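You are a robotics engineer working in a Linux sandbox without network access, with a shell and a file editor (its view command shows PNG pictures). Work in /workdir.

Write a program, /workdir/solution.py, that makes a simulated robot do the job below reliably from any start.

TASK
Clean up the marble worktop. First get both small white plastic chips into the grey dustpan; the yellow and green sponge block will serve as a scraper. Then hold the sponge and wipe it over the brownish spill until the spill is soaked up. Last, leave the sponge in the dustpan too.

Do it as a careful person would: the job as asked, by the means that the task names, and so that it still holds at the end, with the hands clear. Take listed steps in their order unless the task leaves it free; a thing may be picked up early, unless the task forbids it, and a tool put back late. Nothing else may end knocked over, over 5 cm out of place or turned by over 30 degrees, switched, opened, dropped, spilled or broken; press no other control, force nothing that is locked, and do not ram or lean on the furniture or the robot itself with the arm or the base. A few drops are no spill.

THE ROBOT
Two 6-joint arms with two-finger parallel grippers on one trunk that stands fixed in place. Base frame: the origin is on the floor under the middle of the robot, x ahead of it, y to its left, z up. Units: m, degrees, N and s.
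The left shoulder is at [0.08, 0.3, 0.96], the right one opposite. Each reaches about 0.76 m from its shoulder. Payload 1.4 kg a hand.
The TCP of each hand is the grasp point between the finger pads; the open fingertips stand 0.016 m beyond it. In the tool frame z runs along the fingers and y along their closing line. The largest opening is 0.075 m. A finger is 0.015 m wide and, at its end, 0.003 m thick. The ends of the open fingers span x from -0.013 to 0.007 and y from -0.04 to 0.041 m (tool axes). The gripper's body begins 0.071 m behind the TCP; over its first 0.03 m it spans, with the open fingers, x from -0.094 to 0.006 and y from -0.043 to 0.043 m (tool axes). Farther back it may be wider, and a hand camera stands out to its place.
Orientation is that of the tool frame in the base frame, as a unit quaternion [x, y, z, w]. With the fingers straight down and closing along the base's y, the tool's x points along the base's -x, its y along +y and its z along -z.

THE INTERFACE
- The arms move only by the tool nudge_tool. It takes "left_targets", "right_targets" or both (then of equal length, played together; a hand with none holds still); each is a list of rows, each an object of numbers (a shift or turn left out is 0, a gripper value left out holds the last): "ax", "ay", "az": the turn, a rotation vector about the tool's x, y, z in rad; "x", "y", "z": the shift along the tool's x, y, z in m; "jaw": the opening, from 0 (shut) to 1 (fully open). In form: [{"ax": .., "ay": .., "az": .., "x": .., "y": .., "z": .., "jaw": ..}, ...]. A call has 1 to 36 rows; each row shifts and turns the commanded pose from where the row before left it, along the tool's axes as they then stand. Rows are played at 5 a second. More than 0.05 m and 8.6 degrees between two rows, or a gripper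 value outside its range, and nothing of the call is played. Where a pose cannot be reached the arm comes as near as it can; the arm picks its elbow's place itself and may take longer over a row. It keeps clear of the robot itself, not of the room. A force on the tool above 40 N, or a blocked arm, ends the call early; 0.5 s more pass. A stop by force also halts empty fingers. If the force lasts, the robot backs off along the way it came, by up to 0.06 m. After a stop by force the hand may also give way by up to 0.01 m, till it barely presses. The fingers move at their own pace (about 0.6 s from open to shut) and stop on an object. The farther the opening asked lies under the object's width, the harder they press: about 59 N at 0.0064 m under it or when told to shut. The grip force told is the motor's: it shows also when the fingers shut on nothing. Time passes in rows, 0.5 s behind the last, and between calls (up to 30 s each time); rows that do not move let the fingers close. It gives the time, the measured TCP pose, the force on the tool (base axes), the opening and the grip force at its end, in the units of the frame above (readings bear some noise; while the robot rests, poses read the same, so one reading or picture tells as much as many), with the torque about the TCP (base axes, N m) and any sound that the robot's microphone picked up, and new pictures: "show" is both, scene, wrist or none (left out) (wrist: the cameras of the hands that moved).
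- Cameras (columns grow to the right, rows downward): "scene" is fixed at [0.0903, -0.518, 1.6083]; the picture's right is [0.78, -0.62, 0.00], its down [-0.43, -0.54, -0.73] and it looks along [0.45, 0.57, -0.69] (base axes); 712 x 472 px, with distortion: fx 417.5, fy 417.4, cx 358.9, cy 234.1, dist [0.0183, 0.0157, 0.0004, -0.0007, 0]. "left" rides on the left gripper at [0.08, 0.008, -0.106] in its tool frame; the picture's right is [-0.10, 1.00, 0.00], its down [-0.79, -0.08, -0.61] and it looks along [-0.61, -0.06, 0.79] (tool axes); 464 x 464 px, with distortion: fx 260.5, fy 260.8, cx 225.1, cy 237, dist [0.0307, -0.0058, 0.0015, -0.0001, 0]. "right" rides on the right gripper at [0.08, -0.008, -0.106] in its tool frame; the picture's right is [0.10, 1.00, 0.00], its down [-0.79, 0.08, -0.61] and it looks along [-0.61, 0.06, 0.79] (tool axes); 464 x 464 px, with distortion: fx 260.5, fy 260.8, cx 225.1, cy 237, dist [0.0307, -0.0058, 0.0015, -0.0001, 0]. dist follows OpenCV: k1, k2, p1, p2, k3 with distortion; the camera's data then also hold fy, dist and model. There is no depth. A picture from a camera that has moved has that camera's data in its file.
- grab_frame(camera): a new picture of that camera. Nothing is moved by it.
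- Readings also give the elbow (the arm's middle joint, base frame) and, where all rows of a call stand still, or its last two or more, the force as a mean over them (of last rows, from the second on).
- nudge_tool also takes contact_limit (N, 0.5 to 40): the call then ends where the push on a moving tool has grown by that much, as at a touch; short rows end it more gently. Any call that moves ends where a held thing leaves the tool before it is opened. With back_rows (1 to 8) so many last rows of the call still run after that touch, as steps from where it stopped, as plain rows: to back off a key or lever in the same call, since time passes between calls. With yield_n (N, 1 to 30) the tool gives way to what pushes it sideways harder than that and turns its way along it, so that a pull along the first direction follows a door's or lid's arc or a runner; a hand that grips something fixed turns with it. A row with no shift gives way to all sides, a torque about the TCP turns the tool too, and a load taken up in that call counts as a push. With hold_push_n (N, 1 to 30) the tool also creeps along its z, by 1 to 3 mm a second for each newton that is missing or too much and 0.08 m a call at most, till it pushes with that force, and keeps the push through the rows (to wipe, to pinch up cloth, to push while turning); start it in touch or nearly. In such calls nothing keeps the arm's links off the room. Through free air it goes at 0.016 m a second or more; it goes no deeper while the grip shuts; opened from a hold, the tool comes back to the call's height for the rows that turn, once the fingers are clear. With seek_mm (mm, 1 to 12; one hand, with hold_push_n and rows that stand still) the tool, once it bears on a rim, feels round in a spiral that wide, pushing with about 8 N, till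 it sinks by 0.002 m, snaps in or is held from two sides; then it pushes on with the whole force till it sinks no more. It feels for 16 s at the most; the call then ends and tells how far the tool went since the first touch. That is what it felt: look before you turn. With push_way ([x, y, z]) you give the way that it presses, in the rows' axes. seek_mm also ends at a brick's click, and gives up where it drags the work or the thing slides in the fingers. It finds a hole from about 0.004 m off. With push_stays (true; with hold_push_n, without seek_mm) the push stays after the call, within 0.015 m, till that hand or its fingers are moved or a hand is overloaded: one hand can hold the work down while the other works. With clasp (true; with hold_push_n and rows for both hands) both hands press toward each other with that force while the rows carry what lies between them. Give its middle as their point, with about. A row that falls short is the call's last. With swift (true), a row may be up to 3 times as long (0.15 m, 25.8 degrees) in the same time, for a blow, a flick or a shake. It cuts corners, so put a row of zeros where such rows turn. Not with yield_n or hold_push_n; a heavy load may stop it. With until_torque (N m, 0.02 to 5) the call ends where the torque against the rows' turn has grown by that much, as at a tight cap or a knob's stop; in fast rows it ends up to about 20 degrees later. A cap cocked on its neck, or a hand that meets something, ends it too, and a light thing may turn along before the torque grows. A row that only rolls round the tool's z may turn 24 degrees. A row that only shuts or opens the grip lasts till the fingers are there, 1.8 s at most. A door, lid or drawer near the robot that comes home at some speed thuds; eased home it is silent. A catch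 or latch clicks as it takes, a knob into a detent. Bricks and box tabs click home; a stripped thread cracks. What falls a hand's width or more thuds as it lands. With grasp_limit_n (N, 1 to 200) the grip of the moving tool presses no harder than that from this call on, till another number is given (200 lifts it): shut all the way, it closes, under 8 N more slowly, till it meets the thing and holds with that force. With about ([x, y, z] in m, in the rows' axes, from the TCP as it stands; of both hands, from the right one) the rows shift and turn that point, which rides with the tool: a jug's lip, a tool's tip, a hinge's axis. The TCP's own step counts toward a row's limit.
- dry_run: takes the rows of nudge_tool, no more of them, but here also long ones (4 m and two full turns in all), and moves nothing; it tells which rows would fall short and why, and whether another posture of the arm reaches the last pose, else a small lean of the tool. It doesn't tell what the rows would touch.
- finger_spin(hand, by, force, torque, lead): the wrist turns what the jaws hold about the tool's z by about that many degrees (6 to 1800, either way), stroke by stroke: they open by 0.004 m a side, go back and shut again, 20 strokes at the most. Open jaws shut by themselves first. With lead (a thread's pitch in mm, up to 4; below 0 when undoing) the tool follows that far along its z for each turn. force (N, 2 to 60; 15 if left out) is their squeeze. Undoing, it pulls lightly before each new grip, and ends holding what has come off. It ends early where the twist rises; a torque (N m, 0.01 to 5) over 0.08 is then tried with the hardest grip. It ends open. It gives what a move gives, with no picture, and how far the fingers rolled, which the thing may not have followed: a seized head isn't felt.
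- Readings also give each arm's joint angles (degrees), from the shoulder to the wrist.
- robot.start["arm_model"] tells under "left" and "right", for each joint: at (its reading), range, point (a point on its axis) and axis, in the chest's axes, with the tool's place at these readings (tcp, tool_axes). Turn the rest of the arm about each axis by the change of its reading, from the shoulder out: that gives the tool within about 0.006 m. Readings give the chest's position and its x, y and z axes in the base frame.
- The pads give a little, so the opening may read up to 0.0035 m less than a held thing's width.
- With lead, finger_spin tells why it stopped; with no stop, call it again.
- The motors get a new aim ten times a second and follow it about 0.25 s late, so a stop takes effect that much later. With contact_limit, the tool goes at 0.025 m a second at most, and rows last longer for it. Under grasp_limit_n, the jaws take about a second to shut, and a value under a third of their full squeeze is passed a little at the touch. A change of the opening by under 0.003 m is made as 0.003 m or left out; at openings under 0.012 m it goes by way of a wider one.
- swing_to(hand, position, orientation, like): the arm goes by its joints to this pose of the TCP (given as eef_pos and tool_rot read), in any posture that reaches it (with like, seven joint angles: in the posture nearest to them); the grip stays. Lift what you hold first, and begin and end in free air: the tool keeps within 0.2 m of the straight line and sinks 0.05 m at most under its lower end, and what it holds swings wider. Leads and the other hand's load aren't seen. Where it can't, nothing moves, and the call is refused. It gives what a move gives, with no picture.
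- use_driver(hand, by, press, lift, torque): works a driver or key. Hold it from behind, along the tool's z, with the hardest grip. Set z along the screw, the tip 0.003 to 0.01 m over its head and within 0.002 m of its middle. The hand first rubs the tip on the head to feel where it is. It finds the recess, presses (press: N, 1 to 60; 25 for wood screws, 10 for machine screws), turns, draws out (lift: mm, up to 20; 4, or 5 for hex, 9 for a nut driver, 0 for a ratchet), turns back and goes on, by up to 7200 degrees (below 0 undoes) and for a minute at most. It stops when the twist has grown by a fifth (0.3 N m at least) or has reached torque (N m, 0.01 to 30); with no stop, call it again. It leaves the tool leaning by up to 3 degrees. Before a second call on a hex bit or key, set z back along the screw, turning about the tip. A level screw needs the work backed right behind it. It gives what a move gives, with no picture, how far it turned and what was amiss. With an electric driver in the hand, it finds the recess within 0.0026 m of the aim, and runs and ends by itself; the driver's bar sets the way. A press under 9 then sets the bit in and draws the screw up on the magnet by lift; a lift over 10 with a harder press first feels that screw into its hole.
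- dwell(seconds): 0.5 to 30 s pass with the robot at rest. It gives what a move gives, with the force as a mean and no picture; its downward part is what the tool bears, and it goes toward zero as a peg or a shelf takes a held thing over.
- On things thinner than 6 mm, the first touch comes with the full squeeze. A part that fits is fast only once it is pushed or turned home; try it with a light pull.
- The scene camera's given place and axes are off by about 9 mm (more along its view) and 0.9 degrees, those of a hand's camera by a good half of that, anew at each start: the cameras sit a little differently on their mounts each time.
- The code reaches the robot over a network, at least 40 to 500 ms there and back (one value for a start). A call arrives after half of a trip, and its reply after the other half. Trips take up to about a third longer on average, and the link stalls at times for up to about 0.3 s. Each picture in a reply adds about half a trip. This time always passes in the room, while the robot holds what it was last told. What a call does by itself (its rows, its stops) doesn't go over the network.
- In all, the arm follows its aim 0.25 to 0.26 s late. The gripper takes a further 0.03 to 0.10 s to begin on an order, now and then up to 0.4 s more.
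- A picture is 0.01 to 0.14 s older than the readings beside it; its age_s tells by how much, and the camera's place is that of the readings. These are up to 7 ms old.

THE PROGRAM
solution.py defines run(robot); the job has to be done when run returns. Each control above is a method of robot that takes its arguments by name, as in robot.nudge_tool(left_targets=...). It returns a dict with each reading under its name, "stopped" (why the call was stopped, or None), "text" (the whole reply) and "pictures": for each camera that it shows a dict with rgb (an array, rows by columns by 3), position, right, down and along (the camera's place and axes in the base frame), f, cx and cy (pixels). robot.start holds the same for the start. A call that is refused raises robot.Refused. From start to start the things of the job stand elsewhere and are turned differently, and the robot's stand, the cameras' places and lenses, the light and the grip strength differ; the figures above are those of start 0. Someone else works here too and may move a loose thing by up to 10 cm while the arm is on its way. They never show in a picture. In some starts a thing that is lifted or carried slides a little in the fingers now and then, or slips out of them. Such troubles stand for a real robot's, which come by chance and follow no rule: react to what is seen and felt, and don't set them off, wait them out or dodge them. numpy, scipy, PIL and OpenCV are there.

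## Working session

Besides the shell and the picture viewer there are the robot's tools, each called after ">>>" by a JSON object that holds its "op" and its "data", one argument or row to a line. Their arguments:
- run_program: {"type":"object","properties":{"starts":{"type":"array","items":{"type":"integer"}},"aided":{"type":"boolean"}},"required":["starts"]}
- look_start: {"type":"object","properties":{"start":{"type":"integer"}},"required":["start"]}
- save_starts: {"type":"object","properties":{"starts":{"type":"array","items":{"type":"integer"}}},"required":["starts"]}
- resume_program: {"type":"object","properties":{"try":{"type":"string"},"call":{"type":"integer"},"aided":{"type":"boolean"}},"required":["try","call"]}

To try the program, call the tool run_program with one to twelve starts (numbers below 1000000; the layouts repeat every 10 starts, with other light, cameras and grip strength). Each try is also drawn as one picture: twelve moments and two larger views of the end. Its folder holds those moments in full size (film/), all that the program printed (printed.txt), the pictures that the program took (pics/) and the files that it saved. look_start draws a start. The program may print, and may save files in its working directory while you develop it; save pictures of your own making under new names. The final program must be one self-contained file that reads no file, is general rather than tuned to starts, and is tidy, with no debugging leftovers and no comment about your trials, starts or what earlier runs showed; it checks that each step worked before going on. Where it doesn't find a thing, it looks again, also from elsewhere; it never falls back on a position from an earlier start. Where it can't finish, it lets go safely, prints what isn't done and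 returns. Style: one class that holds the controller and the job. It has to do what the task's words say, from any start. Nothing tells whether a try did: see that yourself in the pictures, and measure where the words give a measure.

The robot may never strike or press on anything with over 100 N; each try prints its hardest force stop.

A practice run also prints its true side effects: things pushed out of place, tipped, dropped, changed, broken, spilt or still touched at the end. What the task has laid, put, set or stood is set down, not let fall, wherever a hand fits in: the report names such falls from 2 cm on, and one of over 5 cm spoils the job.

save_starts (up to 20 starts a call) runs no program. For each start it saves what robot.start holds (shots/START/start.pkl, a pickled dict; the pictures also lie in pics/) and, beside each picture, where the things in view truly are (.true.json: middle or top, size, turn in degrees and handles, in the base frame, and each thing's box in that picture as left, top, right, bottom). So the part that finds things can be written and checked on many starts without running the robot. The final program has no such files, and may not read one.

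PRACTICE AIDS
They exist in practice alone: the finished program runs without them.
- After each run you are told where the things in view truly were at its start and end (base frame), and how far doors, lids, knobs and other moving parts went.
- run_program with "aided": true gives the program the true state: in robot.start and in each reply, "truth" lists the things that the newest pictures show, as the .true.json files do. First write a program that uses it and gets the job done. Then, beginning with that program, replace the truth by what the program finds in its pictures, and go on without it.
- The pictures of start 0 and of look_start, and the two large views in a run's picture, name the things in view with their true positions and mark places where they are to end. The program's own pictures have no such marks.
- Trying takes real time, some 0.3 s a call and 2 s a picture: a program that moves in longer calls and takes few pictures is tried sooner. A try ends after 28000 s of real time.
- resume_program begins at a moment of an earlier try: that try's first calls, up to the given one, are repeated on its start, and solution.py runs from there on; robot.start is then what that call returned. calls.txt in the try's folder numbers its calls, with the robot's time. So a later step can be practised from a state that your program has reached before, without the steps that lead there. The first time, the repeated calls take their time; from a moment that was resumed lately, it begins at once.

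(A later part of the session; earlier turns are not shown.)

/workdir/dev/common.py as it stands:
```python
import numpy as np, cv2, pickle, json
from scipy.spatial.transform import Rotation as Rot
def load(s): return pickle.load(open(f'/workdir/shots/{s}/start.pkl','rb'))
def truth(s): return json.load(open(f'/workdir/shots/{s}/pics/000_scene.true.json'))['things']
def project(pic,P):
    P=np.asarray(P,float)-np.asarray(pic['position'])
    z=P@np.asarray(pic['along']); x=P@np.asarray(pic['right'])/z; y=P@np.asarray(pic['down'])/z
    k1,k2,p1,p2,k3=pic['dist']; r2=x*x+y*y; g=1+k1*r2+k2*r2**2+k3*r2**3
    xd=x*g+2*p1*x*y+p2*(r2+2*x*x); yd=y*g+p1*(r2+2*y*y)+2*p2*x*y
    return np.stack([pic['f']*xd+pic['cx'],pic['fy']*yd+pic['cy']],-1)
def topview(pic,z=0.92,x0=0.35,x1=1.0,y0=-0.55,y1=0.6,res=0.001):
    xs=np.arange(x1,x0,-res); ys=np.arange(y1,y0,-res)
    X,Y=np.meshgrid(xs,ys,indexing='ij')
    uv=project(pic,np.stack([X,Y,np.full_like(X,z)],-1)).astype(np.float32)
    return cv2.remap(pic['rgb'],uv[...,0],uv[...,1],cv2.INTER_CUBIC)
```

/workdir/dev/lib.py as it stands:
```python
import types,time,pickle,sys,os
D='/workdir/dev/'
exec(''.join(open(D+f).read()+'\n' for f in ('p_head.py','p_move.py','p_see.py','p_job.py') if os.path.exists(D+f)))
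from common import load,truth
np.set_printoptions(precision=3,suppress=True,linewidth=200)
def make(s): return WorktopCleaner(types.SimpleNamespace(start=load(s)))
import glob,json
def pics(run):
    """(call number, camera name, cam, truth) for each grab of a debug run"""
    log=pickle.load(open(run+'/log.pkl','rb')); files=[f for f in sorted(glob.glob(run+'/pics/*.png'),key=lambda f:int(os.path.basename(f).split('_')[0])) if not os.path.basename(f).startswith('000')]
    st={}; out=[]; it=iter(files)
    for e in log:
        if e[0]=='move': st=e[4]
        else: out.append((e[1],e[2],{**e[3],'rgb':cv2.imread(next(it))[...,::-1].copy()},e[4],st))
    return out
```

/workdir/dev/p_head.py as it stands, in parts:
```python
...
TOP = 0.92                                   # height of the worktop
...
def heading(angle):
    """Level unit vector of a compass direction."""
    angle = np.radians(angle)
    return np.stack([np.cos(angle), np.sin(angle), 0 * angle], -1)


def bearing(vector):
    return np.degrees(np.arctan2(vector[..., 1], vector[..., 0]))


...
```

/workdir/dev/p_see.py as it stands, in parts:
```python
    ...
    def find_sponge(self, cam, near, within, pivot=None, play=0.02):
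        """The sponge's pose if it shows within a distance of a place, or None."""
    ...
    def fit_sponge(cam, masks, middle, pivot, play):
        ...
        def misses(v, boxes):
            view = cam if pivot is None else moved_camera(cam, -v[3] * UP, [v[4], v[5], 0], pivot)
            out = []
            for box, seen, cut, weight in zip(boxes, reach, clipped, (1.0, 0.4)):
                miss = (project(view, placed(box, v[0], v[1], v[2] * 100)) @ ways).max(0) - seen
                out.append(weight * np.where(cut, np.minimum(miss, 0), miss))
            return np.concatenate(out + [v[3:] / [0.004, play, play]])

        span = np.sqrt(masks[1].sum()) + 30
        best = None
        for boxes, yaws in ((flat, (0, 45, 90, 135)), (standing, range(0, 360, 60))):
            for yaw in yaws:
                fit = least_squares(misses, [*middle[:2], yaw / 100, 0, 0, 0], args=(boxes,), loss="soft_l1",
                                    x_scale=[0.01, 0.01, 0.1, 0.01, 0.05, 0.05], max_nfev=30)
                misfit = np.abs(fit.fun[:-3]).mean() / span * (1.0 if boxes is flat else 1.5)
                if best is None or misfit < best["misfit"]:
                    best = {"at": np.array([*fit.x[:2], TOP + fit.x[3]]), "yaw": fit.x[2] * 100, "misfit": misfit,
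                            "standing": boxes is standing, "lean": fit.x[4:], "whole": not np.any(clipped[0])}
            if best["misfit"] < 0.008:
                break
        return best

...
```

View /tmp/v.png

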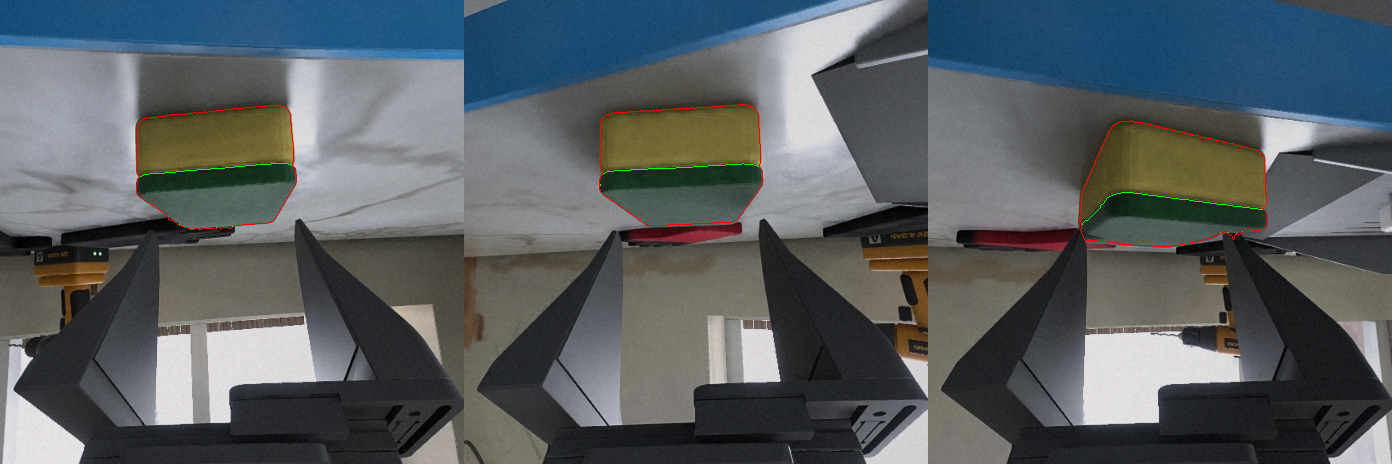

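```bash
cd /workdir/dev && cat > t17.py <<'E'
from lib import *
import lib
S=pickle.load(open('/tmp/sight.pkl','rb')); j=make(0)
ls=lib.least_squares
def spy(f,x0,**k):
    r=ls(f,x0,**k); print('   x0',np.round(x0[:3],3),'->',r.x,'mis %.1f'%np.abs(r.fun[:-3]).mean(),r.nfev); return r
lib.least_squares=spy
for run,n,cam,pos,R,t in S:
    if run.endswith('5') and n in (91,283):
        for play in (.004,.02):
            print(n,play,t['centre'],pos); j.find_sponge(cam,pos,0.2,pos,play)
E
python3 t17.py | grep -v "^   x0 \[.* \(0.6\|1.2\|1.8\|2.4\|3\. \) *\]" | head -40
```

```text
91 0.004 [0.514, 0.456, 0.936] [0.505 0.448 0.965]
   x0 [0.469 0.445 0.   ] -> [ 0.611  0.476 -0.784 -0.048  0.009  0.007] mis 16.0 30
   x0 [0.469 0.445 0.45 ] -> [ 0.542  0.45   0.983 -0.023 -0.003  0.081] mis 2.5 20
   x0 [0.469 0.445 0.9  ] -> [ 0.924  0.41   1.175 -0.071 -0.02  -0.03 ] mis 33.1 30
   x0 [0.469 0.445 1.35 ] -> [ 0.542  0.45   0.983 -0.023 -0.003  0.081] mis 2.5 21
   x0 [0.469 0.445 0.   ] -> [ 0.572  0.451  0.951 -0.041 -0.    -0.   ] mis 8.0 30
91 0.02 [0.514, 0.456, 0.936] [0.505 0.448 0.965]
   x0 [0.469 0.445 0.   ] -> [ 0.716  0.493 -0.467 -0.014 -0.009 -0.186] mis 25.6 30
   x0 [0.469 0.445 0.45 ] -> [ 0.54   0.45   0.977 -0.024 -0.01   0.141] mis 2.2 20
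   x0 [0.469 0.445 0.9  ] -> [ 0.54   0.45   0.977 -0.024 -0.01   0.141] mis 2.2 20
   x0 [0.469 0.445 1.35 ] -> [ 0.561  0.453  2.842  0.003 -0.009 -0.624] mis 4.8 30
   x0 [0.469 0.445 0.   ] -> [ 0.571  0.443  0.981 -0.042 -0.118  0.003] mis 7.8 30
283 0.004 [0.51, -0.075, 0.936] [ 0.508 -0.062  0.967]
   x0 [ 0.473 -0.052  0.   ] -> [ 0.541 -0.075  0.761 -0.021 -0.002  0.076] mis 2.4 30
   x0 [ 0.473 -0.052  0.45 ] -> [ 0.541 -0.075 -1.039 -0.021 -0.002  0.076] mis 2.4 21
   x0 [ 0.473 -0.052  0.9  ] -> [ 0.541 -0.075  2.561 -0.021 -0.002  0.076] mis 2.4 27
   x0 [ 0.473 -0.052  1.35 ] -> [ 0.541 -0.075  0.761 -0.021 -0.002  0.076] mis 2.4 24
   x0 [ 0.473 -0.052  0.   ] -> [ 0.57  -0.084  0.712 -0.04  -0.001  0.   ] mis 8.3 30
283 0.02 [0.51, -0.075, 0.936] [ 0.508 -0.062  0.967]
   x0 [ 0.473 -0.052  0.   ] -> [ 0.539 -0.075  0.752 -0.022  0.01   0.129] mis 2.2 24
   x0 [ 0.473 -0.052  0.45 ] -> [ 0.539 -0.075 -1.048 -0.022  0.01   0.129] mis 2.2 26
   x0 [ 0.473 -0.052  0.9  ] -> [ 0.522 -0.06   3.621 -0.011 -0.054 -0.108] mis 3.2 30
   x0 [ 0.473 -0.052  1.35 ] -> [ 0.539 -0.075  0.752 -0.022  0.01   0.129] mis 2.2 22
   x0 [ 0.473 -0.052  0.   ] -> [ 0.57  -0.085  0.715 -0.04  -0.009  0.003] mis 8.3 24
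```

```bash
cd /workdir/dev && python3 - <<'P'
s=open('p_see.py').read()
a=s.index("        span = np.sqrt(masks[1].sum()) + 30"); b=s.index("            if best[\"misfit\"] < 0.008:")
s=s[:a]+'''        span, away = np.sqrt(masks[1].sum()) + 30, heading(bearing(middle - cam["position"]))
        best = None
        for boxes, yaws in ((flat, range(0, 180, 30)), (standing, range(0, 360, 60))):
            for yaw in yaws:
                start = min(([*(middle + beyond * away)[:2], yaw / 100, 0, 0, 0] for beyond in (0, 0.015, 0.03, 0.045)),
                            key=lambda v: np.abs(misses(np.array(v), boxes)).sum())
                fit = least_squares(misses, start, args=(boxes,), loss="soft_l1",
                                    x_scale=[0.01, 0.01, 0.1, 0.01, 0.05, 0.05], max_nfev=30)
                misfit = np.abs(fit.fun).mean() / span * (1.0 if boxes is flat else 1.5)
                if best is None or misfit < best["misfit"]:
                    best = {"at": np.array([*fit.x[:2], TOP + fit.x[3]]), "yaw": fit.x[2] * 100, "misfit": misfit,
                            "standing": boxes is standing, "lean": fit.x[4:], "whole": not np.any(clipped[0])}
'''+s[b:]
open('p_see.py','w').write(s)
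P
time python3 t16.py
```

```text
011_start4 109 high mis 0.0029 [-12.  16.] yaw -2 z 0.937 False True
011_start4 118 high mis 0.0034 [-12.  14.] yaw -2 z 0.936 False True
011_start4 120 high mis 0.0035 [-12.  13.] yaw -3 z 0.937 False True
011_start5 113 low mis 0.0067 [ 1. -3.] yaw -3 z 0.921 False True
011_start5 142 low mis 0.0142 [  9. -13.] yaw -82 z 0.928 False True
011_start5 145 low mis 0.0067 [ 1. -4.] yaw -1 z 0.918 False True
011_start5 281 high mis 0.0022 [ 8. 10.] yaw -1 z 0.915 False True
011_start5 283 low mis 0.0036 [ 7. 10.] yaw -2 z 0.914 False True
011_start5 285 low mis 0.0040 [ 1. 13.] yaw -1 z 0.911 False True
011_start5 287 low mis 0.0089 [4. 9.] yaw 1 z 0.912 False True
011_start5 291 low mis 0.0082 [ 2. 13.] yaw -0 z 0.906 False True
011_start5 297 high mis 0.0006 [ 6. 14.] yaw -4 z 0.914 False False
011_start7 334 high mis 0.0148 [47. -0.] yaw -74 z 0.952 False True
011_start7 338 high mis 0.0131 [20. -1.] yaw -4 z 0.950 False True
011_start7 343 high mis 0.0086 [13.  1.] yaw -3 z 0.954 False True
011_start7 348 high mis 0.0133 [ 42. -31.] yaw 63 z 0.953 False True
011_start7 352 high mis 0.0105 [12.  1.] yaw -3 z 0.956 False True
011_start7 356 low mis 0.0163 [ 25. -23.] yaw -44 z 0.944 False True
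011_start7 360 high mis 0.0093 [15.  3.] yaw -3 z 0.954 False True
011_start8 96 low mis 0.0071 [ 3. -2.] yaw 1 z 0.920 False True
011_start8 279 low mis 0.0064 [ 3. -1.] yaw 0 z 0.920 False True
[0.002 4.771 1.132] [ 0.006 12.345  2.927]
0 0.020 4 False
[0.004 0.726] [0.007 2.628]
real	0m20.114s
user	0m33.577s
sys	0m0.466s
```

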